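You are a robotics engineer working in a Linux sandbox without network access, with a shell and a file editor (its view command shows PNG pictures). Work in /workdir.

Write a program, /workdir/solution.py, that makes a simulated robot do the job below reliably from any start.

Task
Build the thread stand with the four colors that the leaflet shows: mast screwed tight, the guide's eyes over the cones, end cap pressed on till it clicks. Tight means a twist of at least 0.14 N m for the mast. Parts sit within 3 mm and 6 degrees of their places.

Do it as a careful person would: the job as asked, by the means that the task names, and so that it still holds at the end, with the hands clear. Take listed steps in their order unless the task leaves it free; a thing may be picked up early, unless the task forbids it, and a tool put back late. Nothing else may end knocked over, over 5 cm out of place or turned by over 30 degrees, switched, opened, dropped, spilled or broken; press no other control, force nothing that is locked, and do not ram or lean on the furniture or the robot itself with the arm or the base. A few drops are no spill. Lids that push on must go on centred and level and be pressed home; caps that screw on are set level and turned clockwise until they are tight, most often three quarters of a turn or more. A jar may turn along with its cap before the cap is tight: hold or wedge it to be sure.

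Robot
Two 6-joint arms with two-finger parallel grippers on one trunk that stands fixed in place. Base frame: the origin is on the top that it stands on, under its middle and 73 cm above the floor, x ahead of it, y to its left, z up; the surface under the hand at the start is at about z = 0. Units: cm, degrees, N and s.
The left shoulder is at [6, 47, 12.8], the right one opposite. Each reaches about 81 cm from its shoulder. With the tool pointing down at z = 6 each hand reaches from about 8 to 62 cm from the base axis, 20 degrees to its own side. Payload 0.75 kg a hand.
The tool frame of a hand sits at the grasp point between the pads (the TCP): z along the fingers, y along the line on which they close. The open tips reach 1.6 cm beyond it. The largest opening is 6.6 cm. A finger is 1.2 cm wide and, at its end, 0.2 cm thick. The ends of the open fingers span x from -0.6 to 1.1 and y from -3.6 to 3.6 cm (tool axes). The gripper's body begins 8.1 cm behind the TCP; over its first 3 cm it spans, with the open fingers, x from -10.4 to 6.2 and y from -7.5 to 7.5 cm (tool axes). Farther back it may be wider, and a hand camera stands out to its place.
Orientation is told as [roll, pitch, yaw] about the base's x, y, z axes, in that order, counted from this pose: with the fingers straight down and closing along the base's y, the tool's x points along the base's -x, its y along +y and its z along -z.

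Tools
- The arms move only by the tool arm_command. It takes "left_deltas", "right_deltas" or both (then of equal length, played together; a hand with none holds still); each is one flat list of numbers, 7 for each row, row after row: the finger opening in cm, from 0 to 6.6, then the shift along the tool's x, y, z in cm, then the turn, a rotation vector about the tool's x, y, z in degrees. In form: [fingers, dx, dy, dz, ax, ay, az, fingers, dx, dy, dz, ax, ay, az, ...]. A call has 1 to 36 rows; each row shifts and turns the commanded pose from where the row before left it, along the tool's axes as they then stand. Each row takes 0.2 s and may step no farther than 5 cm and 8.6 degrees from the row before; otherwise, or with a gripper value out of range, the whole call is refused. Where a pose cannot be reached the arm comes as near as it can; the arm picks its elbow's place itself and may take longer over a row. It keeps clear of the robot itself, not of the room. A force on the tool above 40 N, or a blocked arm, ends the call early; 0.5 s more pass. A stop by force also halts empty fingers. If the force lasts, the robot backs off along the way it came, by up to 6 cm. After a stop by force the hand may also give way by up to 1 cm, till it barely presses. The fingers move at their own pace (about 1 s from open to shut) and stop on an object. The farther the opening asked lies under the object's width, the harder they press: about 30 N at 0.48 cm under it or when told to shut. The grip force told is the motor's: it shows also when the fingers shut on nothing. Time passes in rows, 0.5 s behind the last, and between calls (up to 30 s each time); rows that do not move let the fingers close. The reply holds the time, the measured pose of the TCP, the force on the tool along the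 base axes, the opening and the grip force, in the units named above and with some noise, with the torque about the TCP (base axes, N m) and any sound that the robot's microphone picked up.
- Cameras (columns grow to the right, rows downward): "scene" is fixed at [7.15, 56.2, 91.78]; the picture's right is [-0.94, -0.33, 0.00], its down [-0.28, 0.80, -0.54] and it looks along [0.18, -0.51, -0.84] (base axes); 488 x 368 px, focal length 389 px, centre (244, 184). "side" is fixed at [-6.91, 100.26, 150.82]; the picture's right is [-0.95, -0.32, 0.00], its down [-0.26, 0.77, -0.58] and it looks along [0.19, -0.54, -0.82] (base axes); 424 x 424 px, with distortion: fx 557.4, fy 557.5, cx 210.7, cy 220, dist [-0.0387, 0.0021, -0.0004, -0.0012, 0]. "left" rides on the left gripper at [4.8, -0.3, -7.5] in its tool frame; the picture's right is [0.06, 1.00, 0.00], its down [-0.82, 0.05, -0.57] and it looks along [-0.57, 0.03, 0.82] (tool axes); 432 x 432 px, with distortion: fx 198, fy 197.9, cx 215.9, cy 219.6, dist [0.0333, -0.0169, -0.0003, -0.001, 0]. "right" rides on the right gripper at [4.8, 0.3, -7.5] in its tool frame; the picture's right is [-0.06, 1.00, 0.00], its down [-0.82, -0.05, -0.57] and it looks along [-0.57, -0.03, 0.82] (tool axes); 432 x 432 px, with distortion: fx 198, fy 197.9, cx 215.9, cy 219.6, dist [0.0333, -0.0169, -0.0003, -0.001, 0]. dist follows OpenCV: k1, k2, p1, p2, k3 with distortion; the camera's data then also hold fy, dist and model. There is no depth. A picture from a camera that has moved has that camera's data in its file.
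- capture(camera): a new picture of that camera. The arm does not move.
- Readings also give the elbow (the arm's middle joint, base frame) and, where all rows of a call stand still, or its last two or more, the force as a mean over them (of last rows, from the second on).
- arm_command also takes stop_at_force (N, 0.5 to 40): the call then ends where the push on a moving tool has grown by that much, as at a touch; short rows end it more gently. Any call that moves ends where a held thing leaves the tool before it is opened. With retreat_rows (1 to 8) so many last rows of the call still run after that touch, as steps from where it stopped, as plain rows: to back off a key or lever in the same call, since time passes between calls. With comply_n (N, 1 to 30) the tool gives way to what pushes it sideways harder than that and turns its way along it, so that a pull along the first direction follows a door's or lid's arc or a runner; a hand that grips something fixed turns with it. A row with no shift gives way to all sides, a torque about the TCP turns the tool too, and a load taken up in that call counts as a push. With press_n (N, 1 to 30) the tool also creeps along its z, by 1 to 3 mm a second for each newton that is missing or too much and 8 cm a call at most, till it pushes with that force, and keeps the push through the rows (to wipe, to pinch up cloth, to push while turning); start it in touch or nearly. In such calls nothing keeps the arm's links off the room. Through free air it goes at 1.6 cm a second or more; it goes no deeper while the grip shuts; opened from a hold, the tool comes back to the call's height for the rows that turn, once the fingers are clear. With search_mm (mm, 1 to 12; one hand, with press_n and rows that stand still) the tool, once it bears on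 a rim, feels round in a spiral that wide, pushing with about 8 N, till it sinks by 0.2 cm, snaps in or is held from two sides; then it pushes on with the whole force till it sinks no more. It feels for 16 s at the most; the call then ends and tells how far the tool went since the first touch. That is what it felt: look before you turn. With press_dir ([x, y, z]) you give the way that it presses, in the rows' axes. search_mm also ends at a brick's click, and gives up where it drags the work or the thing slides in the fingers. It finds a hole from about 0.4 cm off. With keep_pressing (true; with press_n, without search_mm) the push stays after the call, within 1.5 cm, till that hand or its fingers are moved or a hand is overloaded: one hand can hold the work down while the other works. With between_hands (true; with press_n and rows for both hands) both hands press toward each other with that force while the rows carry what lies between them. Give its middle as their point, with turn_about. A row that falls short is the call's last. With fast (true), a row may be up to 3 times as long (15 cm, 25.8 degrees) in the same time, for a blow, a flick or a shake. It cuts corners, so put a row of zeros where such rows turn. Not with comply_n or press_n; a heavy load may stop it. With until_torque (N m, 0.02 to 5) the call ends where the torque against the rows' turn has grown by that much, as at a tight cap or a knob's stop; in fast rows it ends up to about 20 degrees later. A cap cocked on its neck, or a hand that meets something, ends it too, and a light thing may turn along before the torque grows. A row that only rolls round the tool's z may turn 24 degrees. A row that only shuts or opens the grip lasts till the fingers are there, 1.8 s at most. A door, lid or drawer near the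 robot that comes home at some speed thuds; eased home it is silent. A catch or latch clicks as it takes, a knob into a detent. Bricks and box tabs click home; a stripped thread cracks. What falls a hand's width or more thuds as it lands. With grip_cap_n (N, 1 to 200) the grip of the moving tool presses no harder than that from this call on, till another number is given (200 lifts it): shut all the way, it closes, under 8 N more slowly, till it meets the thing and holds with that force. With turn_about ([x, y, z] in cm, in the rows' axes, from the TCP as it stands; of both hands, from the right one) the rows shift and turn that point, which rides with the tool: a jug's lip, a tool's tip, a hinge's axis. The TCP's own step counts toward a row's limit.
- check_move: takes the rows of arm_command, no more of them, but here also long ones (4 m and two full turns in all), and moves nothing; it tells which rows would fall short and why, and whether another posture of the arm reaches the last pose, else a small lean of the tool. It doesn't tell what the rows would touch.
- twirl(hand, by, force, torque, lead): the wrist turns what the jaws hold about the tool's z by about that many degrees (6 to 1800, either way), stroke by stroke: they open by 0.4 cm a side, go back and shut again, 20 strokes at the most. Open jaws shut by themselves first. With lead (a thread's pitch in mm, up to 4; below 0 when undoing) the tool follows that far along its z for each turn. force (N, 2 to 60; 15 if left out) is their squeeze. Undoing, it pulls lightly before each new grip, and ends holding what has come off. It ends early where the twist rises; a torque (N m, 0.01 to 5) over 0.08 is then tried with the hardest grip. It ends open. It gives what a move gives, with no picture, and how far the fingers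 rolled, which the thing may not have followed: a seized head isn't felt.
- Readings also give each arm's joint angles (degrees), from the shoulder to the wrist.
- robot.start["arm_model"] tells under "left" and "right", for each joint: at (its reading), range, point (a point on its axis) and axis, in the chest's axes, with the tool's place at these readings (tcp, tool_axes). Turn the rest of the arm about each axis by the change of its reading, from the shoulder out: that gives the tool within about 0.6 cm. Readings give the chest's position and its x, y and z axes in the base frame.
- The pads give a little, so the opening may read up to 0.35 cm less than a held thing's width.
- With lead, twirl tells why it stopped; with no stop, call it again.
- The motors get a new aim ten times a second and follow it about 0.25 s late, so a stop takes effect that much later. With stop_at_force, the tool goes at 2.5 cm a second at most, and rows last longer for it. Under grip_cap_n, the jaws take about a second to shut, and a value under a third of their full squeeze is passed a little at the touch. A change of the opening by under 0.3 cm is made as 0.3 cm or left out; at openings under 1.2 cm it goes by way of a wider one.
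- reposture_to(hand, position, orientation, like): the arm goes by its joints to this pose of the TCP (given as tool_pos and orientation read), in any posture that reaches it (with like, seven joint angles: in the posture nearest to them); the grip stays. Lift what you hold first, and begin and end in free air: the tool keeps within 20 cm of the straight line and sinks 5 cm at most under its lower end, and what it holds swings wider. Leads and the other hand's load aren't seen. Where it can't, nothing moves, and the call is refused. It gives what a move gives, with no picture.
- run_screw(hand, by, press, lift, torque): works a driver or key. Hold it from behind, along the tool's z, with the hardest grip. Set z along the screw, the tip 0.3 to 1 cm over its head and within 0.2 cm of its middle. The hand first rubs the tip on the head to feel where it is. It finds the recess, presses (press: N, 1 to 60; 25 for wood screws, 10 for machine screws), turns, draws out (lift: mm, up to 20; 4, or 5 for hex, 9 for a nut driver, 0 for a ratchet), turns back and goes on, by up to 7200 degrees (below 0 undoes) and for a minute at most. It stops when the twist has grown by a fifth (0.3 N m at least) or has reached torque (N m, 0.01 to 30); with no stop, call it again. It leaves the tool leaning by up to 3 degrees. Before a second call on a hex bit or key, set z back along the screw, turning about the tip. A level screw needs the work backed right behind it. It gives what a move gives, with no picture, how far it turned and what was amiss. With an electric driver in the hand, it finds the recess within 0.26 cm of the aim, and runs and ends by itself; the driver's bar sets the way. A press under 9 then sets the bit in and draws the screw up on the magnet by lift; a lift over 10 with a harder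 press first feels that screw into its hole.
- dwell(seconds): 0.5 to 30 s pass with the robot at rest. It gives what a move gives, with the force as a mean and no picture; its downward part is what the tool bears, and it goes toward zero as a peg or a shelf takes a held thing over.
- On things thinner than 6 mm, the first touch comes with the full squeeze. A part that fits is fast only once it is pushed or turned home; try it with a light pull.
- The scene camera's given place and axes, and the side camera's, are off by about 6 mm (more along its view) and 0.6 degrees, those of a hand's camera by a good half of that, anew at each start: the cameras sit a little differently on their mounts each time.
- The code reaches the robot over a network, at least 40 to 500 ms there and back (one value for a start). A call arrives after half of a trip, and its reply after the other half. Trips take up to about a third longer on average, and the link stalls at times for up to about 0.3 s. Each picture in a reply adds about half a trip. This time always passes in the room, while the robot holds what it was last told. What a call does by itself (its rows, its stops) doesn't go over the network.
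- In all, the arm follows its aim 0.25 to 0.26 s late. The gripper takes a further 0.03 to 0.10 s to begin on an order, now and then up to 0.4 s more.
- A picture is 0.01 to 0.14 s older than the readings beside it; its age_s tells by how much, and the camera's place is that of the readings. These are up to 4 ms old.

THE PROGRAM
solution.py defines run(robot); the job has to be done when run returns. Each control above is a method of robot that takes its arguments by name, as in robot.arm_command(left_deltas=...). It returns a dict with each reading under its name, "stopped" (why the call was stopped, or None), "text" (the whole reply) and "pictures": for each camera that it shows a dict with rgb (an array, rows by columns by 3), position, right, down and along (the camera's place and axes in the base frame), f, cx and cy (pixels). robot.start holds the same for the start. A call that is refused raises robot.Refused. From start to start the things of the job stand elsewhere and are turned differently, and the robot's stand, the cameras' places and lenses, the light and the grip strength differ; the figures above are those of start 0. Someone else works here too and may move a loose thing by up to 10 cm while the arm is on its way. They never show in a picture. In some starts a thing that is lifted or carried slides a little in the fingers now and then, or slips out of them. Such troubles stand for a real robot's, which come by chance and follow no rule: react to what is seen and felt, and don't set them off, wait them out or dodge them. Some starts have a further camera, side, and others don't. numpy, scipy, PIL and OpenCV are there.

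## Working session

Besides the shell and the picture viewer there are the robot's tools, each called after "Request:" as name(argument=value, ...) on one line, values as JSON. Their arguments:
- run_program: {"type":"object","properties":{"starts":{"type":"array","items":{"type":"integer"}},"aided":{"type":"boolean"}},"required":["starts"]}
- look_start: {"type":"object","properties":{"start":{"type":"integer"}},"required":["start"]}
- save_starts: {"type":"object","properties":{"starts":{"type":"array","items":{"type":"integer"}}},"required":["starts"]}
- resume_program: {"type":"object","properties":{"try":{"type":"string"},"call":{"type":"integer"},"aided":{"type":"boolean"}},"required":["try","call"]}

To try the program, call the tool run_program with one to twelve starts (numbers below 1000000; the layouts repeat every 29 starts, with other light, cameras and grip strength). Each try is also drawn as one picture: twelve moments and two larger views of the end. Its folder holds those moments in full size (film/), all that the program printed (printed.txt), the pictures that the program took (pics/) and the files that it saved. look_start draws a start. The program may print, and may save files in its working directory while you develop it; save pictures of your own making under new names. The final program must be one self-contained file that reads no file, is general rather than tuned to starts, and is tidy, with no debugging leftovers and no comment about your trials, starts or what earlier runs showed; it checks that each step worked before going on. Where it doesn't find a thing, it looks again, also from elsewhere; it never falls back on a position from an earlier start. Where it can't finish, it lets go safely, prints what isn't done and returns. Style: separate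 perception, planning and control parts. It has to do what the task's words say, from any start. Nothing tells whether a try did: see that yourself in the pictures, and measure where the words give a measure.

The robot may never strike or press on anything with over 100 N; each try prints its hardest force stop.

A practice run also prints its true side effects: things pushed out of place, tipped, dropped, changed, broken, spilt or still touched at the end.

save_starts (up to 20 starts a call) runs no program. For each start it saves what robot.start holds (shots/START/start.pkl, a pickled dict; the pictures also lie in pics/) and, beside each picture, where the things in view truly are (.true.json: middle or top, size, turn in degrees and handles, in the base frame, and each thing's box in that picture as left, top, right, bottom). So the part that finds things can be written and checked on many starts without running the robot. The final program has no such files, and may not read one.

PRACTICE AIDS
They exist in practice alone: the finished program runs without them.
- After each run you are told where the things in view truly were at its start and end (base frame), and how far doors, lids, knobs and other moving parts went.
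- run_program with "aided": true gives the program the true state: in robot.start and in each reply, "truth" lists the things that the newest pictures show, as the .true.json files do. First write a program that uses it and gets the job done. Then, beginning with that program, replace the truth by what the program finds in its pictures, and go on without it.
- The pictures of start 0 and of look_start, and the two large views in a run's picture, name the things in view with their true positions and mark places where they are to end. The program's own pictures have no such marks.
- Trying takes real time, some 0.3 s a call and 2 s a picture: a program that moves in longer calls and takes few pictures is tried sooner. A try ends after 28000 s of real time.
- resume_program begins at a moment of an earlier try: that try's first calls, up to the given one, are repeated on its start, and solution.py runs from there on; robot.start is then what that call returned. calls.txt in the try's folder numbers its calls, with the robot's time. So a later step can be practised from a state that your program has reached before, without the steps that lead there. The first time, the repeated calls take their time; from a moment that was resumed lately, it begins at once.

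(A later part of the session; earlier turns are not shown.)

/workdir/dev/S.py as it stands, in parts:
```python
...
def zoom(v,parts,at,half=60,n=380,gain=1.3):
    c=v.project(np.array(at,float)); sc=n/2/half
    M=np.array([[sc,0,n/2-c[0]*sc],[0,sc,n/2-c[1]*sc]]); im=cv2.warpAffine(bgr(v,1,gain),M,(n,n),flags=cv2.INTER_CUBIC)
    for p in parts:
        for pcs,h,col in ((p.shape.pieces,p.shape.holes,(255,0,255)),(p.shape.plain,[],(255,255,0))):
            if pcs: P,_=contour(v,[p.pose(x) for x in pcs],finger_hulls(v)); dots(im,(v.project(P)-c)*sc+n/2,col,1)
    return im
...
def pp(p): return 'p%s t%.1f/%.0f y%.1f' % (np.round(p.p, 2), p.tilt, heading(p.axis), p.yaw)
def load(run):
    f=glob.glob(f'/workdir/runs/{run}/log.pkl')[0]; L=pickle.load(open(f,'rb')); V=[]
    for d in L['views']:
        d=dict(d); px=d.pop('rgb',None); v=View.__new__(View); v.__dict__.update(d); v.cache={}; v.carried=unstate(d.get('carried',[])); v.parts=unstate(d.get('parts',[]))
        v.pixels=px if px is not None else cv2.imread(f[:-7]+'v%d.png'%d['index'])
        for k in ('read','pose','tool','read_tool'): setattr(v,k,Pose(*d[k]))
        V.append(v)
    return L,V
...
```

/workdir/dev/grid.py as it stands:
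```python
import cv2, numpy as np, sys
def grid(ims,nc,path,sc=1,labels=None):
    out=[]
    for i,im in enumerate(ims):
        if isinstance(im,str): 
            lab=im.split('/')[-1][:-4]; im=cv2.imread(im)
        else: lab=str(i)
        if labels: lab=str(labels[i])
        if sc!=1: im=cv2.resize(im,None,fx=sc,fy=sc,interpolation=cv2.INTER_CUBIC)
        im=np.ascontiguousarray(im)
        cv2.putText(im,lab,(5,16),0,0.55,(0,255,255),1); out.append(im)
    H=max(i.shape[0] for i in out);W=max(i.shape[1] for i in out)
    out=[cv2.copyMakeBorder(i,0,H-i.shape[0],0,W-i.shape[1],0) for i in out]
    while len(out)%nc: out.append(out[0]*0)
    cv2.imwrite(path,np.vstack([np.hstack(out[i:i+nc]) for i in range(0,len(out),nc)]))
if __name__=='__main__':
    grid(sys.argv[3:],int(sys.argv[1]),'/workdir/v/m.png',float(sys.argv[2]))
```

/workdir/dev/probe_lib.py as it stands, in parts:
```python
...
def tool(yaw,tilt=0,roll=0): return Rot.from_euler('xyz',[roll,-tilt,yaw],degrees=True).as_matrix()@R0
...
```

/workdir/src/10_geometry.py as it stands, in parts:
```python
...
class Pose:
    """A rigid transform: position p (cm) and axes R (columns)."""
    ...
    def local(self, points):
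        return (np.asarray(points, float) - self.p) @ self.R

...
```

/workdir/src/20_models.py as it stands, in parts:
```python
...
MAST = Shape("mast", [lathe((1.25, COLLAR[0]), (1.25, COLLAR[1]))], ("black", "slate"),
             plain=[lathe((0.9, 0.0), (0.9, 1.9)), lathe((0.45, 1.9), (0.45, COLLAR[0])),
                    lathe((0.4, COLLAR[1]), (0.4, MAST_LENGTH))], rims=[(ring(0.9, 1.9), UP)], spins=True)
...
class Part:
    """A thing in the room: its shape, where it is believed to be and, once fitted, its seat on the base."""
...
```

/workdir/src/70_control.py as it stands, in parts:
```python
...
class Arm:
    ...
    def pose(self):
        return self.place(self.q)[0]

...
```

View /workdir/runs/033_start7/film.png

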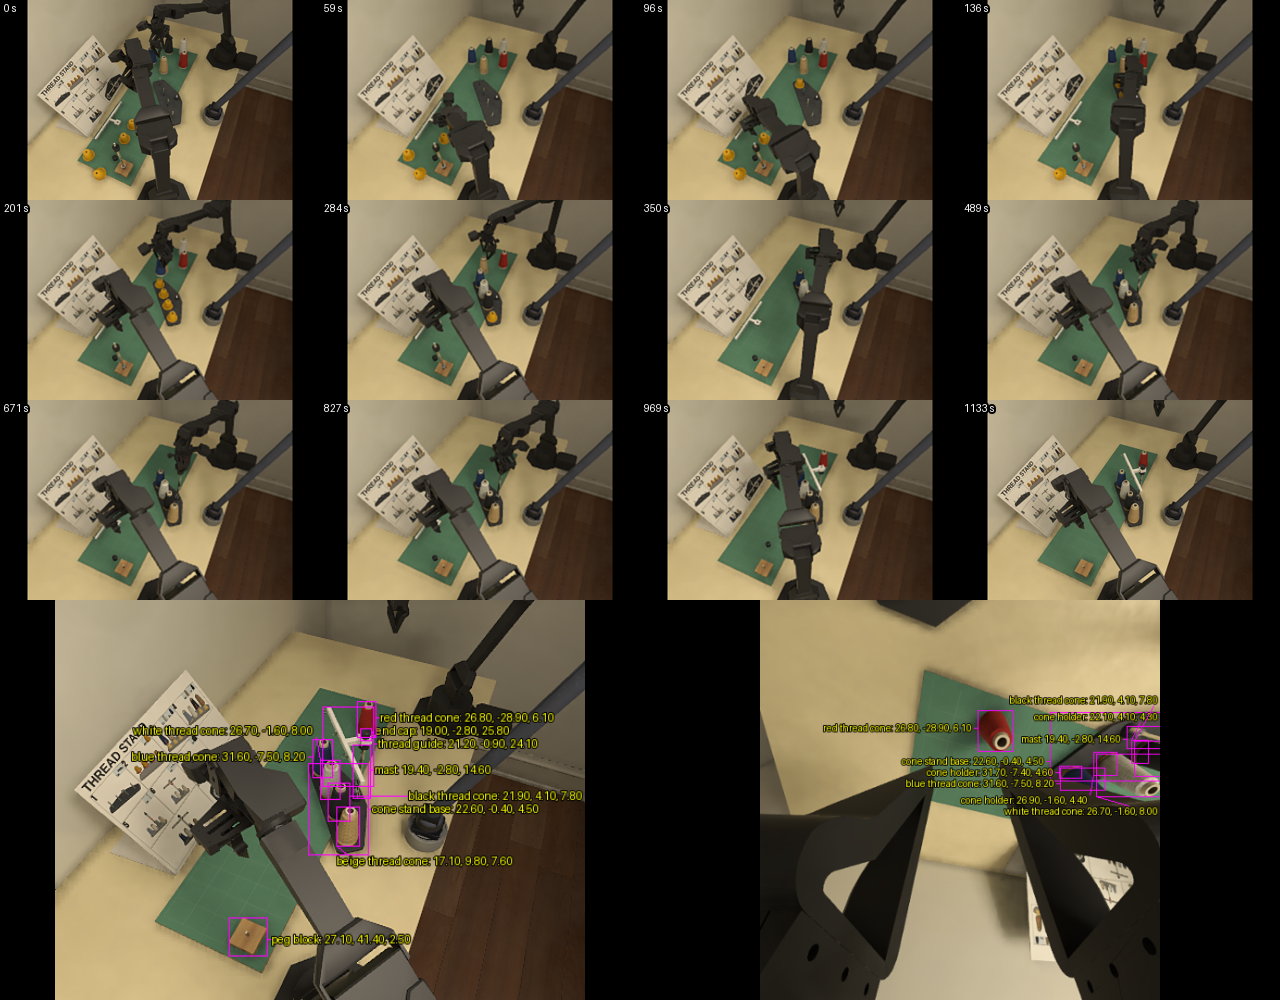

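```bash
cd /workdir && cat dev/rec.py | head -120; awk '/^SCREW/{n++} n==1' runs/033_start7/note.txt | grep -v "^ *refit\|^ *settled" | cut -c1-190 | head -110
```

```text
import resource, pickle, time, traceback, json
np.set_printoptions(suppress=True, linewidth=200)
REC = {'views': [], 'calls': [], 'marks': {}, 'fits': []}
RESUME = None
NOTE = open('note.txt', 'a')
def note(*a): print(*[np.round(x, 2) if isinstance(x, (np.ndarray, float, np.floating)) else x for x in a], file=NOTE, flush=True)
def pp(p): return 'p%s t%.1f/%.0f y%.1f' % (np.round(p.p, 2), p.tilt, heading(p.axis), p.yaw)
def pr(p): return None if p is None else (p.p, p.R)
SHAPES = {s.name: s for s in INVENTORY}
def pstate(parts): return [(p.shape.name, pr(p.pose), pr(p.seat)) for p in parts]
def unstate(l):
    out = []
    for n, p, s in l: out.append(Part(SHAPES[n], Pose(*p))); out[-1].seat = s and Pose(*s)
    return out
def _slim(v):
    d = dict(v.__dict__); d.pop('cache'); d.pop('pixels')
    for k in ('read', 'pose', 'tool', 'read_tool'): d[k] = pr(d[k])
    d['carried'] = pstate(v.carried); return d
def wrap_method(owner, name, before=None, after=None):
    inner = getattr(owner, name)
    def outer(*a, **k):
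        state = before(*a, **k) if before else None
        r = inner(*a, **k)
        if after: after(state, r, *a, **k)
        return r
    setattr(owner, name, outer)
def _pic(_, v, self, arm):
    v.index = len(REC['views']); v.call = self.robot.n; REC['views'].append(v); cv2.imwrite('v%d.png' % v.index, v.pixels)
    if v.index > 70 or v.index > 18 and REC.get('step') is not None:
        for i, old in enumerate(REC['views'][:-20] if REC.get('step') is None else REC['views'][:-2]):
            if not isinstance(old, dict): REC['views'][i] = _slim(old)
wrap_method(Hands, 'picture', after=_pic)
def _look(_, v, self, arm): v.parts = pstate(self.room.parts); v.board = pr(self.room.board)
wrap_method(Worker, 'look', after=_look)
LAST = []
_fit_pose = fit_pose
def fit_pose(*a, **k):
    f = _fit_pose(*a, **k); LAST.append(f); return f
def _refit0(self, part, views): LAST.clear(); return part.pose
def _refit1(old, r, self, part, views):
    note(' refit', part.shape.name, 'v%d' % views[0].index, len(views), pp(part.pose), 'moved', part.pose.p - old.p, ' '.join('%.2f/%d' % (f.share, f.count) for f in LAST[:1] + ([best_fit(LAST[1:])] if LAST[1:] else [])), '' if r else 'FAILED')
    REC['fits'].append((part.shape.name, [v.index for v in views], pr(old), pr(part.pose)))
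wrap_method(Room, 'refit', _refit0, _refit1)
_fit_load = fit_load
def fit_load(view, load, others):
    old = load.pose; LAST.clear(); ok = _fit_load(view, load, others); f = best_fit(LAST); turn = rotvec(load.pose.R @ old.R.T); g = old.local([0, 0, 0])
    note(' load', 'v%d' % view.index, 'slid', load.pose(g), 'turned', turn, '%.2f/%d' % (f.share, f.count), 'WIDE' if len(LAST) > 5 else '', '' if ok else 'LOST', 'g%.2f' % view.opening); return ok
wrap_method(Worker, 'pick', lambda self, part, arm, hold, tool, lift: note('PICK', part.shape.name, arm.hand, 'lean %.0f' % hold.lean, pp(part.pose), 'q', arm.solve(tool).round(0)))
wrap_method(Worker, 'put_down', lambda self, arm, tool: note('PUTDOWN', arm.hand, pp(tool)))
wrap_method(Worker, 'inspect', after=lambda _, r, self, part: note('INSPECTED', pp(part.pose)))
wrap_method(Worker, 'survey', lambda self, turn, step=None: note('SURVEY', turn))
wrap_method(Worker, 'settle', lambda self, *a: self.hands.robot.n, lambda n, r, self, arm, pose, tol: note(' settled', self.hands.robot.n - n, arm.pose.p - pose.p))
wrap_method(Worker, 'travel', after=lambda _, r, self, arm, pose: note(' travelled', arm.hand, arm.pose.p - pose.p))
wrap_method(Room, 'take_stock', after=lambda _, r, self, *a: note('STOCK', len(self.parts), 'board', self.calibration.x[-3:], *['\n   %s %s' % (p.shape.name, pp(p.pose)) for p in self.parts]))
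wrap_method(Calibration, 'solve', after=lambda _, r, *a: note('CALIB', r))
wrap_method(Assembler, 'insert', lambda self, arm, step, tool: (mark(self, 'insert%d' % REC['step']), note('INSERT', arm.hand, 'q', arm.solve(tool).round(0))))
TRACE = []
def _nudge(*a): TRACE.append(a[-3].pose(a[-1]))
wrap_method(Hands, 'nudge', _nudge)
def _feel(_, r, self, arm, top, up, play):
    T = np.array(TRACE + [arm.pose(arm.load.pose.p)]) - top(arm.load.pose.p); h = T @ up
    note('FEEL', r[0], 'off', r[1][:2], 'h', h, 'side', np.linalg.norm(T - h[:, None] * up, axis=1), 'Fz', arm.force[2])
wrap_method(Assembler, 'feel', lambda *a: TRACE.clear(), _feel)
wrap_method(Search, 'likeliest', after=lambda _, r, self: r.any() and note('AIMED', r))
wrap_method(Assembler, 'lower', after=lambda _, r, self, arm, seat: note('LOWER', r, seat.local(arm.pose(arm.load.pose.p)), 'F', arm.force))
wrap_method(Assembler, 'press', after=lambda _, r, self, arm, down: note('PRESS', r, arm.force))
wrap_method(Assembler, 'start_thread', lambda self, arm: arm.pose, lambda q, r, self, arm: note('THREAD', rotvec(arm.pose.R @ q.R.T), arm.pose.p - q.p, arm.torque))
wrap_method(Assembler, 'screw', lambda self: (mark(self, 'screw'), note('SCREW')))
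wrap_method(Assembler, 'tighten', after=lambda _, r, self, arm, path: note('TIGHTEN', r, arm.hand, arm.torque, 'lean', angle_between(arm.pose.axis, -UP)))
wrap_method(Assembler, 'align_guide', lambda self: (mark(self, 'align'), note('ALIGN')), lambda _, r, self: note('ALIGNED', pp(self.room.one(GUIDE).seat)))
def _seated(_, r, self, step):
    if r: note('SEATED', step.shape.name, *[pp(step.seat.inverse() @ p.seat) for p in self.room.all(step.shape) if p.seat and step.accepts(self.room.one(BASE).pose, p.pose)])
wrap_method(Assembler, 'seated', after=_seated)
def _trouble(self, text): Exception.__init__(self, text); note('TROUBLE', text, [f.name for f in traceback.extract_stack()[-6:-1]])
Trouble.__init__ = _trouble
def _persist(self, step, troubles): REC['step'] = step.index; mark(self, 'step%d' % step.index); note('STEP', step.index, step.shape.name, 'MB', resource.getrusage(resource.RUSAGE_SELF).ru_maxrss // 1024)
wrap_method(Assembler, 'persist', _persist)
_steps = assembly_steps
def assembly_steps(colours):
    steps = _steps(colours)
    for i, s in enumerate(steps): s.index = i
    return steps[RESUME[2]['step'] if RESUME else 0:]
def mark(c, name):
    cal = c.hands.calibration
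    REC['marks'].setdefault(name, pickle.loads(pickle.dumps((c.hands.robot.n, dict(step=REC['step'], cal=(cal.x, cal.mean, cal.info), parts=pstate(c.room.parts), gains=c.hands.gains,
        arms=[(a.way, a.aim, None, a.grip, a.width, a.load and pstate([a.load])) for a in c.arms])))))
_read = Assembler.read_leaflet
def read_leaflet(c):
    if not RESUME: return _read(c)
    s = RESUME[2]; cal = c.hands.calibration; cal.x, cal.mean, cal.info = s['cal']; c.hands.gains = s['gains']; c.room.parts = unstate(s['parts']); c.hands.robot.n = RESUME[0]
    c.hands.note(c.hands.robot.dwell(seconds=.5))
    for a, (a.way, a.aim, a.play, a.grip, a.width, l) in zip(c.arms, s['arms']): a.load = l and unstate(l)[0]
    return ['blue', 'white', 'black', 'beige']
Assembler.read_leaflet = read_leaflet
class Logged:
    def __init__(s, robot): s.r = robot; s.start = robot.start; s.Refused = robot.Refused; s.n = 0
    def __getattr__(s, name):
        def call(**k):
            try: r = getattr(s.r, name)(**k)
            except s.Refused as e: note('REFUSED', e); raise
            s.n += 1
            if name != 'capture':
                hs = [h for h in ('left', 'right') if h + '_deltas' in k]
                note('  #%d %.1fs' % (s.n, r['clock']), {a: b for a, b in k.items() if not a.endswith('_deltas')} or '', *[
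                    '%s n%d %s %s F%s T%s g%.2f/%.0f' % (h[0], len(k.get(h + '_deltas', ())) // 7, r[h + '_tool_pos'], r[h + '_orientation'], r[h + '_contact_force'], r[h + '_torque'], r[h + '_opening'], r[h + '_gripper_force']) for h in hs], r['stopped'] or '')
                extra = [l for l in r['text'].split('\n') if not l.startswith(('left', 'right', 'clock', 'chest', 'stops so far'))]
                if extra: note('TEXT', ' | '.join(extra)[:300])
                REC['calls'].append((s.n, k, {a: b for a, b in r.items() if a != 'pictures'}))
            elif r.get('truth'):
                REC['calls'].append((s.n, k, {'truth': r['truth']}))
            return r
        return call
_run = run
def run(robot):
    robot = Logged(robot)
    try: _run(robot)
    except Exception: print(traceback.format_exc()[-600:]); note('CRASH', traceback.format_exc())
    note('CALLS', robot.n, 'MB', resource.getrusage(resource.RUSAGE_SELF).ru_maxrss // 1024, 'cpu', time.process_time())
    pickle.dump(dict(REC, start={k: v for k, v in robot.start.items() if k != 'pictures'}, views=[v if isinstance(v, dict) else _slim(v) for v in REC['views']]), open('log.pkl', 'wb'))
SCREW
  #307 402.7s  l n22 [24.42, 37.19, 33.41] [1.9, 0.3, -14.6] F[4.4, -1.9, 4.3] T[-0.12, -0.09, -0.04] g4.00/0 
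 travelled left [-0.14  0.34  0.36]
  #308 406.1s  r n13 [20.16, -2.61, 28.51] [-3.3, 0.3, 67.1] F[-3.4, -11.3, -7.1] T[-0.17, 0.15, 0.01] g4.62/0 
 travelled right [ 0.17  0.04 -0.82]
  #310 408.1s  r n5 [20.16, -2.25, 23.12] [-4.0, -0.9, 69.7] F[3.6, 13.5, 4.2] T[-0.16, 0.11, -0.01] g4.62/0 
  #311 413.4s  r n23 [20.0, -2.35, 23.2] [3.6, 2.5, -130.0] F[-0.3, 2.0, -1.6] T[0.21, -0.07, 0.03] g4.62/0 
  #312 415.2s {'grip_cap_n': 12} r n2 [20.35, -2.43, 23.18] [3.6, 2.6, -130.1] F[3.2, 6.1, -0.2] T[0.0, -0.08, -0.04] g2.50/11 
  #313 427.0s {'until_torque': 0.1} r n36 [19.81, -2.4, 23.23] [2.1, -3.3, -34.8] F[-0.3, 3.0, -0.2] T[-0.22, 0.04, 0.02] g2.46/10 
  #314 429.0s {'until_torque': 0.1} r n7 [19.98, -2.31, 23.22] [4.0, -0.5, -79.5] F[2.3, 5.9, 0.8] T[-0.21, 0.2, 0.06] g2.46/10 
  #315 430.1s  r n2 [19.98, -2.3, 23.22] [4.1, -0.5, -79.6] F[1.9, 2.6, 2.5] T[-0.22, 0.14, 0.0] g2.46/10 
  #316 431.7s {'grip_cap_n': 200} r n2 [19.99, -2.29, 23.22] [4.1, -0.5, -79.6] F[0.7, 3.1, 1.6] T[-0.15, 0.09, -0.01] g4.58/0 
  #317 439.5s  r n36 [20.41, -2.04, 22.8] [0.8, 4.2, -174.6] F[0.0, 2.4, 0.8] T[-0.06, -0.08, -0.03] g4.58/0 
  #318 441.5s  r n7 [20.39, -2.06, 22.79] [3.6, 2.4, -130.4] F[0.2, -2.8, -2.3] T[0.16, -0.08, 0.02] g4.58/0 
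  #319 442.4s  r n1 [20.0, -2.44, 23.21] [3.1, 1.6, -130.0] F[1.0, 3.4, -2.6] T[0.12, -0.15, -0.01] g4.58/0 
  #320 443.2s  r n1 [20.06, -2.33, 23.15] [3.1, 1.8, -130.0] F[0.4, 1.4, 2.4] T[-0.1, 0.11, 0.03] g4.58/0 
  #321 445.2s {'grip_cap_n': 12} r n2 [20.36, -2.4, 22.94] [3.5, 1.9, -130.5] F[1.9, 1.5, 6.5] T[-0.1, 0.15, 0.0] g2.48/12 
  #322 450.3s {'until_torque': 0.1} r n36 [20.89, -3.02, 22.81] [0.2, 4.6, 155.3] F[0.4, 3.3, 1.2] T[-0.09, -0.02, -0.02] g2.29/12 stopped in row 12 (right hand): the torque grew by the amou
TEXT stopped in row 12 (right hand): the torque grew by the amount asked; the commanded pose is now the measured one
  #323 451.3s  r n2 [20.88, -3.02, 22.81] [0.3, 4.6, 155.5] F[-0.9, -7.0, -12.2] T[0.1, -0.24, -0.05] g2.29/11 
  #324 452.7s {'grip_cap_n': 200} r n2 [20.92, -2.98, 22.87] [0.0, 4.6, 155.5] F[1.4, 1.9, -1.8] T[-0.16, 0.1, 0.03] g4.59/0 
  #325 455.8s  r n12 [20.01, -2.13, 23.29] [3.3, 2.8, -130.0] F[1.1, 4.0, 0.3] T[-0.11, -0.01, -0.01] g4.59/0 
  #326 456.6s  r n1 [20.15, -2.35, 23.31] [3.9, 2.6, -129.7] F[1.0, 1.0, 2.0] T[0.2, 0.02, 0.03] g4.59/0 
  #327 457.4s  r n1 [20.1, -2.35, 23.25] [3.8, 2.4, -129.7] F[0.3, 2.2, 3.2] T[-0.12, -0.05, -0.05] g4.59/0 
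  #328 458.8s {'grip_cap_n': 200} r n2 [20.27, -2.47, 22.92] [3.9, 1.7, -130.0] F[-0.9, -0.3, 4.2] T[-0.21, -0.03, -0.04] g2.50/20 
  #329 460.0s  r n3 [20.28, -2.49, 22.92] [3.7, 2.0, -134.8] F[-0.8, -2.0, 4.2] T[0.09, -0.18, 0.07] g2.50/20 
  #330 461.2s  r n3 [20.3, -2.5, 22.92] [3.5, 2.3, -139.9] F[-0.9, -4.2, 0.4] T[0.18, 0.09, 0.06] g2.50/20 
  #331 462.5s  r n3 [20.3, -2.51, 22.92] [3.4, 2.6, -144.8] F[-0.2, -3.2, 0.3] T[0.05, 0.19, 0.06] g2.50/20 
  #332 463.7s  r n3 [20.32, -2.54, 22.93] [3.2, 2.9, -150.0] F[-0.5, -7.1, -0.4] T[-0.13, 0.1, 0.05] g2.50/20 
  #333 464.9s  r n3 [20.34, -2.55, 22.93] [3.0, 3.1, -154.7] F[0.2, -0.9, 3.6] T[-0.1, -0.03, 0.04] g2.50/20 
  #334 466.1s  r n3 [20.36, -2.56, 22.93] [2.7, 3.4, -160.1] F[-0.4, -2.5, 3.3] T[0.09, 0.01, 0.08] g2.50/20 
  #335 467.3s  r n3 [20.37, -2.57, 22.93] [2.4, 3.6, -164.8] F[-0.5, -5.8, 0.7] T[0.06, -0.04, 0.06] g2.50/20 
  #336 468.5s  r n3 [20.39, -2.58, 22.95] [2.1, 3.7, -169.8] F[-1.4, -6.6, 0.2] T[0.12, -0.01, 0.06] g2.50/20 
TIGHTEN False right [ 0.12 -0.01  0.06] lean 2.0
  #337 469.6s  r n2 [20.37, -2.59, 22.93] [2.1, 3.7, -169.9] F[1.9, 8.7, 5.3] T[0.04, -0.02, 0.01] g2.50/20 
  #338 471.6s {'grip_cap_n': 200} r n2 [20.37, -2.58, 22.93] [2.1, 3.7, -169.9] F[1.7, 5.0, 2.9] T[-0.15, 0.09, -0.02] g4.61/0 
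  #339 473.9s  r n8 [20.05, -2.59, 23.17] [3.5, 1.9, -129.9] F[-0.5, -2.7, -4.2] T[0.19, -0.04, 0.0] g4.61/0 
  #340 474.7s  r n1 [20.16, -2.26, 23.12] [3.2, 2.7, -129.9] F[0.3, 0.9, 2.9] T[-0.15, 0.09, 0.04] g4.61/0 
  #341 476.7s {'grip_cap_n': 12} r n2 [20.4, -2.29, 22.81] [3.4, 2.4, -130.2] F[0.9, -2.6, 1.5] T[0.09, 0.08, 0.04] g2.48/12 
  #342 480.5s {'until_torque': 0.1} r n36 [21.36, -3.15, 22.83] [-0.5, 4.7, 149.0] F[-1.4, -4.9, -4.5] T[0.13, -0.18, -0.01] g2.06/11 stopped in row 12 (right hand): the torque grew by the a
TEXT stopped in row 12 (right hand): the torque grew by the amount asked; the commanded pose is now the measured one
  #343 481.5s  r n2 [21.35, -3.14, 22.82] [-0.5, 4.7, 149.1] F[2.5, 7.5, 2.3] T[-0.26, 0.15, 0.01] g2.05/11 
  #344 483.0s {'grip_cap_n': 200} r n2 [21.37, -3.01, 22.86] [-1.0, 4.6, 149.1] F[2.5, 8.4, 2.1] T[-0.19, 0.08, 0.0] g4.66/0 
  #345 486.2s  r n13 [20.06, -2.16, 23.62] [3.2, 3.0, -129.9] F[-0.9, -3.7, -2.2] T[0.09, -0.1, -0.01] g4.66/0 
  #346 487.0s  r n1 [20.12, -2.46, 23.15] [3.8, 1.9, -130.0] F[0.5, 1.5, 2.2] T[0.19, 0.06, 0.02] g4.66/0 
  #347 487.8s  r n1 [20.15, -2.42, 22.98] [3.8, 1.9, -130.1] F[0.0, -0.3, 2.9] T[-0.14, 0.09, -0.01] g4.66/0 
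  #348 489.2s {'grip_cap_n': 200} r n2 [20.26, -2.45, 22.96] [3.9, 1.9, -130.2] F[-0.9, -2.2, 4.6] T[-0.04, -0.02, -0.02] g2.50/20 
  #349 490.5s  r n3 [20.27, -2.45, 22.96] [3.7, 2.3, -135.0] F[1.9, 4.9, 11.7] T[-0.32, -0.03, 0.01] g2.50/20 
  #350 491.7s  r n3 [20.28, -2.47, 22.96] [3.6, 2.3, -140.0] F[-2.8, -11.0, -5.9] T[0.31, -0.11, 0.06] g2.50/20 
  #351 492.9s  r n3 [20.29, -2.49, 22.95] [3.3, 2.9, -145.2] F[3.2, 12.0, 3.9] T[-0.19, 0.11, 0.03] g2.50/20 
  #352 494.1s  r n3 [20.27, -2.53, 22.97] [3.1, 3.0, -149.9] F[1.1, -1.2, -11.4] T[0.15, -0.22, 0.01] g2.50/20 
  #353 495.3s  r n3 [20.29, -2.54, 22.97] [2.8, 3.3, -155.1] F[-0.4, -3.9, -11.6] T[0.01, 0.0, 0.06] g2.50/20 
  #354 496.6s  r n3 [20.3, -2.54, 22.97] [2.5, 3.5, -160.2] F[-3.4, -14.7, -6.5] T[0.31, -0.09, 0.05] g2.50/20 
  #355 497.8s  r n3 [20.32, -2.54, 22.97] [2.3, 3.8, -165.1] F[-0.3, -3.4, 4.9] T[-0.2, 0.25, 0.08] g2.50/20 
  #356 499.0s  r n3 [20.31, -2.56, 22.97] [2.0, 4.0, -170.0] F[-2.2, -14.5, -6.5] T[0.32, -0.09, 0.1] g2.50/20 
TIGHTEN False right [ 0.32 -0.09  0.1 ] lean 2.22
  #357 500.1s  r n2 [20.31, -2.57, 22.97] [2.1, 3.9, -170.0] F[-1.4, -6.1, -7.4] T[0.31, -0.17, 0.03] g2.50/20 
  #358 501.5s {'grip_cap_n': 200} r n2 [20.26, -2.59, 23.05] [2.2, 3.9, -170.0] F[-2.1, -5.9, -3.8] T[0.23, -0.01, 0.05] g4.59/0 
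  #359 503.7s  r n8 [20.01, -2.24, 23.15] [3.4, 2.7, -129.8] F[2.5, 8.1, 2.2] T[-0.2, 0.01, -0.04] g4.59/0 
  #360 505.5s {'grip_cap_n': 12} r n2 [20.27, -2.36, 23.15] [3.3, 2.7, -130.1] F[1.7, 2.6, 0.9] T[0.12, -0.15, -0.03] g2.53/11 
  #361 516.2s {'until_torque': 0.1} r n36 [19.81, -2.44, 23.12] [2.2, -3.3, -35.1] F[-1.1, 1.8, 0.8] T[0.2, -0.09, 0.02] g2.53/11 
  #362 518.2s {'until_torque': 0.1} r n7 [19.99, -2.36, 23.13] [4.0, -0.5, -79.7] F[1.3, 7.8, 0.2] T[-0.17, 0.13, 0.02] g2.53/11 
  #363 519.2s  r n2 [19.99, -2.36, 23.13] [4.0, -0.5, -79.8] F[0.1, 0.5, 0.0] T[-0.07, 0.1, 0.0] g2.53/11 
  #364 520.4s {'grip_cap_n': 200} r n2 [20.0, -2.36, 23.14] [4.0, -0.5, -80.0] F[-0.6, 0.6, 0.7] T[-0.05, 0.02, -0.03] g4.62/0 
  #365 528.2s  r n36 [20.25, -2.13, 22.93] [0.8, 4.5, -174.3] F[0.3, 0.6, 1.0] T[-0.04, -0.01, -0.05] g4.62/0 
  #366 530.2s  r n7 [20.24, -2.16, 22.93] [3.8, 2.5, -130.1] F[-0.7, -4.5, -2.7] T[0.2, -0.05, -0.03] g4.62/0 
  #367 531.0s  r n1 [20.03, -2.36, 23.37] [3.4, 2.4, -129.9] F[0.6, 7.0, 0.6] T[0.18, -0.17, -0.03] g4.62/0 
  #368 531.9s  r n1 [20.22, -2.33, 22.86] [3.7, 1.8, -129.9] F[-0.3, 1.0, 2.9] T[-0.03, 0.13, 0.01] g4.62/0 
  #369 532.7s  r n1 [20.12, -2.4, 23.02] [3.4, 1.9, -129.8] F[1.4, 3.3, -2.2] T[0.08, -0.1, -0.01] g4.62/0 
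  #370 534.7s {'grip_cap_n': 12} r n2 [20.16, -2.52, 23.28] [3.3, 2.1, -129.9] F[-1.0, -2.5, -5.4] T[0.18, -0.17, 0.03] g2.53/11 
  #371 543.4s {'until_torque': 0.1} r n36 [19.9, -2.54, 23.37] [1.7, -3.1, -35.6] F[0.5, 4.0, 0.7] T[-0.21, 0.05, 0.01] g2.53/11 
  #372 545.4s {'until_torque': 0.1} r n7 [20.02, -2.45, 23.37] [3.6, -0.9, -80.1] F[2.9, 10.4, 0.1] T[-0.17, 0.19, 0.03] g2.53/12 
  #373 546.4s  r n2 [20.02, -2.45, 23.37] [3.6, -0.8, -80.3] F[2.6, 4.0, 0.6] T[0.06, 0.0, 0.04] g2.53/11 
  #374 548.2s {'grip_cap_n': 200} r n2 [20.02, -2.45, 23.37] [3.6, -0.8, -80.3] F[0.6, 2.9, 2.6] T[-0.15, 0.11, -0.01] g4.62/0 
  #375 556.2s  r n36 [20.06, -2.14, 23.07] [0.8, 4.5, -174.7] F[0.4, 3.1, 3.3] T[-0.2, 0.01, 0.0] g4.62/0 
  #376 558.2s  r n7 [20.06, -2.12, 23.05] [3.7, 2.6, -130.2] F[-0.6, -2.1, -1.0] T[0.17, -0.05, 0.01] g4.62/0 
  #377 559.0s  r n1 [20.09, -2.27, 23.05] [4.0, 2.4, -130.2] F[0.6, 2.9, 0.4] T[0.2, 0.04, 0.03] g4.62/0 
  #378 560.8s {'grip_cap_n': 12} r n2 [20.26, -2.34, 23.03] [4.2, 2.3, -130.3] F[1.4, 2.2, 1.9] T[0.24, -0.01, 0.04] g2.53/11 
  #379 569.7s {'until_torque': 0.1} r n36 [20.18, -2.57, 22.93] [0.6, -4.6, -30.0] F[0.2, 3.2, 4.1] T[-0.07, -0.09, -0.1] g2.53/12 stopped in row 36 (right hand): the torque grew by the amou
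TEXT stopped in row 36 (right hand): the torque grew by the amount asked; the commanded pose is now the measured one
  #380 570.7s  r n2 [20.18, -2.57, 22.93] [0.6, -4.6, -29.9] F[0.0, -1.9, -8.1] T[0.07, -0.16, -0.13] g2.53/12 
  #381 572.2s {'grip_cap_n': 200} r n2 [20.18, -2.58, 22.99] [0.6, -4.5, -29.4] F[-0.5, -0.6, -3.5] T[0.01, -0.12, -0.02] g4.62/0 
  #382 580.0s  r n36 [20.08, -2.48, 23.77] [3.3, 3.2, -131.7] F[-0.1, 1.5, -2.8] T[0.04, -0.11, -0.01] g4.62/0 
  #383 580.8s  r n1 [20.08, -2.47, 23.79] [3.4, 3.2, -130.1] F[1.6, 6.2, 0.4] T[-0.19, 0.11, -0.04] g4.62/0 
  #384 581.6s  r n1 [20.09, -2.18, 22.81] [3.6, 2.2, -129.9] F[-1.8, -4.6, -1.3] T[0.04, -0.05, -0.01] g4.62/0 
  #385 582.5s  r n1 [20.09, -2.25, 23.27] [3.6, 2.4, -129.9] F[-0.6, 0.5, -3.8] T[0.17, 0.02, -0.01] g4.62/0 
  #386 583.9s {'grip_cap_n': 200} r n2 [20.23, -2.36, 23.49] [3.6, 2.7, -130.1] F[0.7, 2.5, -0.7] T[-0.25, -0.08, -0.02] g2.48/20 
  #387 585.1s  r n3 [20.25, -2.36, 23.51] [3.4, 3.0, -134.4] F[0.7, 2.8, -1.5] T[0.1, 0.04, 0.17] g2.50/20 
  #388 586.3s  r n3 [20.28, -2.35, 23.52] [3.2, 3.3, -138.9] F[3.6, 9.7, -0.9] T[-0.18, 0.07, 0.19] g2.50/20 
  #389 587.5s  r n3 [20.28, -2.39, 23.52] [2.8, 3.6, -143.9] F[3.6, 12.4, 3.9] T[-0.23, 0.03, 0.24] g2.50/20 
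  #390 588.8s  r n3 [20.27, -2.42, 23.53] [2.4, 3.8, -149.0] F[-0.5, -8.5, -0.6] T[0.18, -0.07, 0.27] g2.48/20 
  #391 590.0s  r n3 [20.41, -2.43, 23.54] [2.2, 4.3, -154.5] F[0.4, -1.6, 0.4] T[-0.12, 0.06, 0.16] g2.45/20 
  #392 591.2s  r n3 [20.52, -2.43, 23.54] [1.7, 4.6, -160.2] F[0.1, -2.2, 1.8] T[-0.16, -0.09, 0.03] g2.42/20 
  #393 592.4s  r n3 [20.63, -2.4, 23.56] [1.2, 4.7, -164.8] F[2.2, 1.1, 4.2] T[-0.19, -0.06, 0.11] g2.37/20 
  #394 593.6s  r n3 [20.75, -2.47, 23.56] [0.8, 4.8, -170.3] F[0.4, -5.8, 0.1] T[0.15, -0.2, 0.08] g2.30/20 
  #395 594.8s  r n3 [20.86, -2.53, 23.56] [0.5, 4.9, -175.3] F[1.4, -2.5, 0.2] T[0.14, -0.18, 0.12] g2.26/20 
  #396 596.0s  r n3 [20.99, -2.58, 23.56] [0.1, 4.9, 179.3] F[3.2, 1.9, 6.4] T[-0.21, 0.05, 0.08] g2.16/20 
  #397 597.7s  r n3 [21.9, -2.81, 23.55] [-0.6, 5.3, 172.6] F[2.1, 1.7, 0.5] T[-0.07, 0.03, 0.0] g0.00/16 stopped in row 3 (right hand): the held thing left the tool; the commanded pose is n
TEXT stopped in row 3 (right hand): the held thing left the tool; the commanded pose is now the measured one
TROUBLE stopped in row 3 (right hand): the held thing left the tool; the commanded pose is now the measured one ['outer', 'screw', 'outer', 'tighten', 'send']
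  #398 598.5s {'grip_cap_n': 200} l n1 [24.28, 37.38, 33.37] [2.0, 0.4, -14.3] F[0.5, -0.4, -1.0] T[-0.02, 0.0, 0.01] g4.00/0 r n1 [21.9, -2.81, 23.55] [-0.6, 5.3, 172.7] F[2.1, 3.4, 1.6] T[
  #399 599.6s  r n2 [21.87, -2.82, 23.65] [-0.7, 5.3, 172.6] F[4.8, 10.3, 2.7] T[-0.2, -0.01, 0.02] g0.00/16 
  #400 601.0s  r n2 [21.44, -2.69, 23.68] [-0.7, 5.3, 173.2] F[2.0, 4.5, -1.3] T[0.19, 0.01, 0.01] g2.00/0 
  #401 603.0s  r n6 [20.56, -2.91, 30.38] [-1.5, 5.1, 173.3] F[-3.0, -12.1, -8.9] T[0.16, -0.09, -0.01] g2.00/0 
SURVEY 0
  #402 608.8s  r n26 [24.94, -36.14, 33.35] [-1.6, -1.2, 18.9] F[4.8, 2.2, 5.4] T[-0.05, 0.18, 0.02] g2.00/0 
 travelled right [-0.35 -0.09  0.38]
  #403 611.1s  l n8 [27.27, 17.53, 31.52] [2.9, 2.1, -29.6] F[-2.6, 3.8, -3.0] T[0.11, 0.06, 0.02] g6.59/0 
 travelled left [ 0.3  -0.37 -0.59]
  #404 613.4s  r n8 [27.14, -16.62, 31.14] [-2.5, 0.5, 34.3] F[-3.1, -6.7, -5.3] T[-0.13, 0.12, 0.05] g6.56/0 
```

```bash
cd /workdir/dev && cat t61.py; cat S.py; cat ../src/40_fit.py
```

```text
from S import *
def marked(v,parts,sc=1.15,gain=1.3):
    im=bgr(v,sc,gain); carried=v.carried
    for p in parts+carried:
        if p.shape in (LEAFLET,PEG_BLOCK) or np.linalg.norm(p.middle-v.pose.p)>30: continue
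        others=[q for q in parts if q is not p]; v.carried=[] if p in carried else carried
        if p.shape in CONES.values() and p.seat or p.shape is HOLDER and p.seat: continue
        for P,nr,ins,ex in outlines(v,p.shape,p.pose,blockers(v,others,None if p.shape is BASE else p.pose(p.shape.pieces[0].mean(0))),[]):
            uv=v.project(P); off,q=find_edges(v,uv,nr,ins,2); ok=(abs(off)<1)&(q>.3)
            for m,col in ((ok,(0,255,0)),(~ok&(q>.3),(0,0,255)),(q<=.3,(255,0,255))):
                for u in uv[m]: cv2.circle(im,tuple(np.round((u+.5)*sc-.5).astype(int)),1,col,-1)
    v.carried=carried
    return im
if __name__=='__main__':
  ims=[]
  for a in sys.argv[1:]:
    run,idx=a.split(':'); L,V=load(run)
    for i in map(int,idx.split(',')):
        v=V[i]; im=marked(v,v.parts); cv2.putText(im,str(i),(5,20),0,.7,(0,255,255),2); ims.append(im)
  while len(ims)%3: ims.append(ims[0]*0)
  cv2.imwrite('/workdir/v/m.png',np.vstack([np.hstack(ims[i:i+3]) for i in range(0,len(ims),3)]))
import sys,glob,pickle,time; sys.path.insert(0,'/workdir/dev')
for _f in sorted(glob.glob('/workdir/src/*.py')): exec(compile(open(_f).read(),_f,'exec'))
from grid import grid
np.set_printoptions(suppress=True,linewidth=200,precision=2)
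def rpose(st,h): return Pose(st[h+'_tool_pos'],Rotation.from_euler('xyz',st[h+'_orientation'],degrees=True).as_matrix()@TOOL_DOWN)
def probe_views(run):
    L=pickle.load(open(run+'/log.pkl','rb')); st=L[0]['r']; ch={h:Chain(st,h) for h in('left','right')}; V=[]
    for e in L:
        if e['kind']=='cap' and e['c'] in ch:
            h=e['c']; v=View(e['r']['pictures'][h],h,np.array(e['state'][h+'_joint angles'])[Chain.JOINTS],rpose(e['state'],h),e['state'][h+'_opening']); v.balance(np.ones(3)); V.append(v)
    return ch,V

def shot_views(s):
    st=pickle.load(open(f'/workdir/shots/{s}/start.pkl','rb')); ch={h:Chain(st,h) for h in('left','right')}; V=[]
    for h in ch:
        v=View(st['pictures'][h],h,np.array(st[h+'_joint angles'])[Chain.JOINTS],rpose(st,h),st[h+'_opening']); v.balance(np.ones(3)); V.append(v)
    return ch,V
def bgr(v,sc=1,gain=1):
    im=np.clip(v.colour*gain,0,255).astype(np.uint8)[:,:,::-1].copy()
    return im if sc==1 else cv2.resize(im,None,fx=sc,fy=sc,interpolation=cv2.INTER_CUBIC)
def dots(im,uv,col,sc=1):
    for u in np.reshape(uv,(-1,2)):
        x,y=np.round((u+.5)*sc-.5).astype(int)
        if 0<=x<im.shape[1] and 0<=y<im.shape[0]: im[y:y+1+(sc>1.5),x:x+1+(sc>1.5)]=col
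def overlay(v,parts,sc=2,gain=1.3,metal=True):
    im=bgr(v,sc,gain)
    for p in parts:
        P,n=contour(v,[p.pose(x) for x in p.shape.pieces],finger_hulls(v),(),3); dots(im,v.project(P),(255,0,255),sc)
        if metal and p.shape.plain:
            P,n=contour(v,[p.pose(x) for x in p.shape.plain],finger_hulls(v),(),4); dots(im,v.project(P),(255,255,0),sc)
    return im
def zoom(v,parts,at,half=60,n=380,gain=1.3):
    c=v.project(np.array(at,float)); sc=n/2/half
    M=np.array([[sc,0,n/2-c[0]*sc],[0,sc,n/2-c[1]*sc]]); im=cv2.warpAffine(bgr(v,1,gain),M,(n,n),flags=cv2.INTER_CUBIC)
    for p in parts:
        for pcs,h,col in ((p.shape.pieces,p.shape.holes,(255,0,255)),(p.shape.plain,[],(255,255,0))):
            if pcs: P,_=contour(v,[p.pose(x) for x in pcs],finger_hulls(v)); dots(im,(v.project(P)-c)*sc+n/2,col,1)
    return im
SHAPES={s.name:s for s in INVENTORY}
def unstate(l):
    out=[]
    for n,p,s in l: out.append(Part(SHAPES[n],Pose(*p))); out[-1].seat=s and Pose(*s)
    return out
def pp(p): return 'p%s t%.1f/%.0f y%.1f' % (np.round(p.p, 2), p.tilt, heading(p.axis), p.yaw)
def load(run):
    f=glob.glob(f'/workdir/runs/{run}/log.pkl')[0]; L=pickle.load(open(f,'rb')); V=[]
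    for d in L['views']:
        d=dict(d); px=d.pop('rgb',None); v=View.__new__(View); v.__dict__.update(d); v.cache={}; v.carried=unstate(d.get('carried',[])); v.parts=unstate(d.get('parts',[]))
        v.pixels=px if px is not None else cv2.imread(f[:-7]+'v%d.png'%d['index'])
        for k in ('read','pose','tool','read_tool'): setattr(v,k,Pose(*d[k]))
        V.append(v)
    return L,V
def recal(run):
    L,V=load(run); ch={h:Chain(L['start'],h) for h in('left','right')}; C=Calibration(ch); q=C.solve(V); return L,V,C,q
# ======================================================================================
# Perception: fitting shapes to pictures
# ======================================================================================
QUARTER_TURN = np.array([[0.0, -1.0], [1.0, 0.0]])


def before_lens(local, nearest=0.7):
    """The part of a convex piece, in a camera's frame, that lies ahead of it."""
    ahead = local[:, 2] > nearest
    a, b = local[ahead][::len(local) // 200 + 1, None], local[~ahead][::len(local) // 200 + 1]
    cuts = a + (b - a) * (nearest - a[..., 2:]) / (b[:, 2:] - a[..., 2:])
    return np.vstack([local[ahead], cuts.reshape(-1, 3)])


def hulls_of(view, pieces):
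    """Outlines of convex pieces in the undistorted picture: (corners, their points in space)."""
    found = []
    for points in pieces:
        local = before_lens(view.pose.local(points))
        if len(local) >= 3:
            xy = local[:, :2] / local[:, 2:] * view.focal[0]
            order = cv2.convexHull(xy.astype(np.float32), returnPoints=False)[:, 0]
            if len(order) >= 3:
                found.append((xy[order], view.pose(local[order])))
    return found


def covered(xy, corners, margin):
    """Which points lie in a convex outline grown by a margin (pixels)."""
    hit = ((xy > corners.min(0) - margin - 1) & (xy < corners.max(0) + margin + 1)).all(1)
    if hit.any():
        out = unit(np.roll(corners, -1, 0) - corners) @ QUARTER_TURN
        hit[hit] = (xy[hit] @ out.T - np.sum(corners * out, 1)).max(1) < margin
    return hit


def finger_hulls(view):
    if "fingers" not in view.cache:
        view.cache["fingers"] = hulls_of(view, [view.tool(p) for p in finger_shape(round(view.opening, 1)).pieces])
    return view.cache["fingers"]


def blockers(view, others, target=None):
    """Outlines of the fingers, their load and those other parts that may stand in front of a point."""
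    limit = np.inf if target is None else np.linalg.norm(target - view.pose.p)
    pieces = [part.pose(piece) for part in [*others, *view.carried] for piece in part.shape.solids
              if part.shape not in (BASE, PEG_BLOCK, LEAFLET)]
    return finger_hulls(view) + hulls_of(view, [p for p in pieces if np.linalg.norm(p.mean(0) - view.pose.p) < limit])


def look_alike_hulls(view, shape, others):
    """Outlines of the parts against which a shape doesn't stand out."""
    return hulls_of(view, [part.pose(piece) for part in others for piece in part.shape.pieces
                           if part.shape is not LEAFLET and shape.materials[0] in part.shape.materials])


def hidden(view, points, hulls, margin=3.0):
    """Which points lie outside the picture or behind one of these outlines."""
    local = view.pose.local(points)
    xy = local[:, :2] / np.maximum(local[:, 2:], 0.5) * view.focal[0]
    out = ~view.inside(view.project(points), 4)
    for corners, _ in hulls:
        out |= covered(xy, corners, margin)
    return out


def contour(view, pieces, in_front, masks=(), spacing=2.5, margin=3.0):
    """Points along the joint outline of convex pieces, with their outward normals in the picture.
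    What lies behind the outlines `in_front`, or within those of the `masks`, is left out."""
    hulls = hulls_of(view, pieces)
    points, normals = [np.zeros((0, 3))], [np.zeros((0, 2))]
    for hull in hulls:
        corners, space = (np.vstack([loop, loop[:1]]) for loop in hull)
        beyond = (np.abs(corners) > view.size / 2) * np.sign(corners)
        in_sight = ~(beyond[1:] * beyond[:-1] > 0).any(1)
        length = np.r_[0, np.cumsum(np.minimum(np.linalg.norm(np.diff(corners, axis=0), axis=1), 400) * in_sight + 1e-6)]
        count = int(np.clip(length[-1] / spacing, 16, 300))
        at = np.interp((np.arange(count) + 0.5) * length[-1] / count, length, np.arange(len(length)))
        edge = np.minimum(at.astype(int), len(corners) - 2)
        along = space[edge + 1] - space[edge]
        found = space[edge] + along * (at - edge)[:, None]
        normal = unit(view.project(found + 0.01 * unit(along)) - view.project(found)) @ QUARTER_TURN
        keep = ~hidden(view, found, in_front, margin) & (length[-1] > 20)
        local = view.pose.local(found)
        xy = local[:, :2] / local[:, 2:] * view.focal[0]
        for other, _ in hulls:
            keep &= ~covered(xy + normal, other, 0.0)
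        for other, _ in masks:
            keep &= ~covered(xy, other, 1.0)
        points.append(found[keep])
        normals.append(normal[keep])
    return np.vstack(points), np.vstack(normals)


def find_edges(view, uv, normal, inside, reach):
    """Along each normal, the colour step that leaves the region `inside`, if one is given: (offset, quality)."""
    offsets = np.arange(-reach - 3, reach + 3.01, 0.5)
    tangent = normal @ QUARTER_TURN
    lines = uv[:, None, None] + normal[:, None, None] * offsets[:, None, None] + tangent[:, None, None] * np.array([[-1.0], [0.0], [1.0]])
    colour = ndimage.gaussian_filter1d(sample(view.tone(), lines).mean(2), 1.2, axis=1)
    step = np.linalg.norm(colour[:, 7:-3] - colour[:, 3:-7], axis=2)
    score = np.sqrt(step) * 0.5
    if inside is not None:
        member = sample(inside, lines).mean(2)
        score *= np.maximum(member[:, :-10] + member[:, 1:-9] - member[:, 10:] - member[:, 9:-1], 0)
    score *= (step >= np.roll(step, 1, 1)) & (step >= np.roll(step, -1, 1))
    score *= 1 / (1 + (offsets[5:-5] / (1.5 * reach)) ** 2)
    shift, strength = peak_offsets(score, offsets[5:-5], step)
    return shift, np.clip(strength / 0.25, 0, 1) ** 2 * view.inside(uv + normal * shift[:, None], 3)


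def outlines(view, shape, pose, in_front, alike):
    """The edges that a shape should show: (points, normals, the region that they bound or None, which
    points may be too faint to see). Faint are shiny pieces and what stands before the outlines `alike`."""
    def faces_camera(rim, facing):
        return (pose.R @ facing) @ unit(view.pose.p - pose(rim.mean(0))) > 0.3

    masks = hulls_of(view, [pose(piece) for piece in shape.plain])
    points, normals = contour(view, [pose(piece) for piece in shape.pieces], in_front, masks)
    found = [(points, normals, view.share(*shape.materials), hidden(view, points, alike, 1.0)),
             contour(view, [pose(piece) for piece in shape.shiny], in_front, spacing=1.5) + (None, True)]
    for rim, facing in shape.holes:
        if faces_camera(rim, facing):
            points, normals = contour(view, [pose(rim)], in_front)
            found.append((points, -normals, view.light(), False))
    for rim, facing in shape.rims:
        if faces_camera(rim, facing):
            over = [pose(piece) for piece in shape.pieces + shape.plain if (piece @ facing).min() > rim[0] @ facing - 0.01]
            found.append(contour(view, [pose(rim)], in_front + hulls_of(view, over), (), 1.0, 1.0) + (None, False))
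    return [edges for edges in found if len(edges[0]) >= 6]


class Fit:
    """A fitted pose with the share of the outline that bears it out, how many points that is,
    and a grade that also counts how closely they do."""

    def __init__(self, pose, share=0.0, count=0, grade=0.0):
        self.pose, self.share, self.count, self.grade = pose, share, count, grade

    def holds(self, share=0.55, count=25):
        return self.share >= share and self.count >= count


def best_fit(fits):
    return max(fits, key=lambda fit: fit.grade)


def fit_pose(views, shape, prior, spread, others=(), reaches=(6, 3, 2), start=None):
    """Moves a shape until its outline lies on the edges in the pictures. `spread` is how far it
    may stray from the prior pose: turn (degrees) and shift (cm) along the base's axes."""
    pose, weights = start or prior, np.array(spread, float) ** -2.0
    target = None if shape is BASE else pose(shape.pieces[0].mean(0))
    obstructions = [(blockers(view, others, target), look_alike_hulls(view, shape, others)) for view in views]
    for reach in reaches:
        slopes, misfits, qualities, faint = [], [], [], []
        for view, (in_front, alike) in zip(views, obstructions):
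            for points, normal, inside, excused in outlines(view, shape, pose, in_front, alike):
                uv = view.project(points)
                offset, quality = find_edges(view, uv, normal, inside, reach)
                push = np.stack([np.sum((view.project(points + 0.01 * e) - uv) * normal, 1) for e in np.eye(3)], 1) / 0.01
                slopes.append(np.hstack([np.radians(cross(points - pose.p, push)), push]))
                misfits.append(offset)
                qualities.append(quality)
                faint.append(np.broadcast_to(excused, len(points)))
        if not slopes:
            return Fit(pose)
        slope, misfit, quality = np.vstack(slopes), np.concatenate(misfits), np.concatenate(qualities)
        strayed, step = np.r_[rotvec(pose.R @ prior.R.T), pose.p - prior.p], np.zeros(6)
        for scale in reach * np.array([1.0, 0.6, 0.4, 0.3, 0.25]):
            weight = quality / (1 + ((misfit - slope @ step) / scale) ** 2) ** 2 / max(scale, 1.0) ** 2
            step = np.linalg.solve(slope.T @ (slope * weight[:, None]) + np.diag(weights),
                                   slope.T @ (misfit * weight) - weights * strayed)
        pose = pose.turned(step[:3]).shifted(step[3:])
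    left = np.where(quality > 0.3, np.abs(misfit - slope @ step), np.inf)
    left = np.r_[left[(left < 1.0) | ~np.concatenate(faint)], np.inf]
    return Fit(pose, np.mean(left < 1.0), int(np.sum(left < 1.0)), np.mean(1 / (1 + (left / 0.7) ** 2)))
```

```bash
cd /workdir/dev && cat > t80.py <<'E'
from S import *
ims=[]
for a in sys.argv[1:]:
    run,idx=a.split(':'); L,V=load(run)
    for i in map(int,idx.split(',')):
        v=V[i]; F=[f for f in L['fits'] if f[0]=='mast' and f[1][0]==i]
        if not F: continue
        old,new=Part(MAST,Pose(*F[0][2])),Part(MAST,Pose(*F[0][3]))
        at=new.pose([0,0,17])
        a=zoom(v,[],at,70,400,2.2); b=zoom(v,[new],at,70,400,2.2)
        print(i,pp(old.pose),pp(new.pose),'collar in tool',v.tool.local(new.pose([0,0,19.1])))
        ims.append(np.vstack([a,b]))
cv2.imwrite('/workdir/v/m.png',np.hstack(ims))
E
python3 t80.py 033_start7:67,68,85
```

```text
67 p[20.79 -3.04  3.87] t2.1/-175 y-52.3 p[20.97 -2.92  3.86] t1.8/-178 y-52.3 collar in tool [ 0.49 -1.41  6.38]
68 p[20.92 -2.93  3.85] t1.8/-178 y-52.4 p[20.81 -3.14  3.92] t2.4/138 y-52.4 collar in tool [-0.28  0.31  5.61]
85 p[20.69 -3.05  3.9 ] t2.4/138 y-52.2 p[20.68 -3.12  3.93] t2.7/136 y-52.2 collar in tool [ 0.57 -0.05  6.57]
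```

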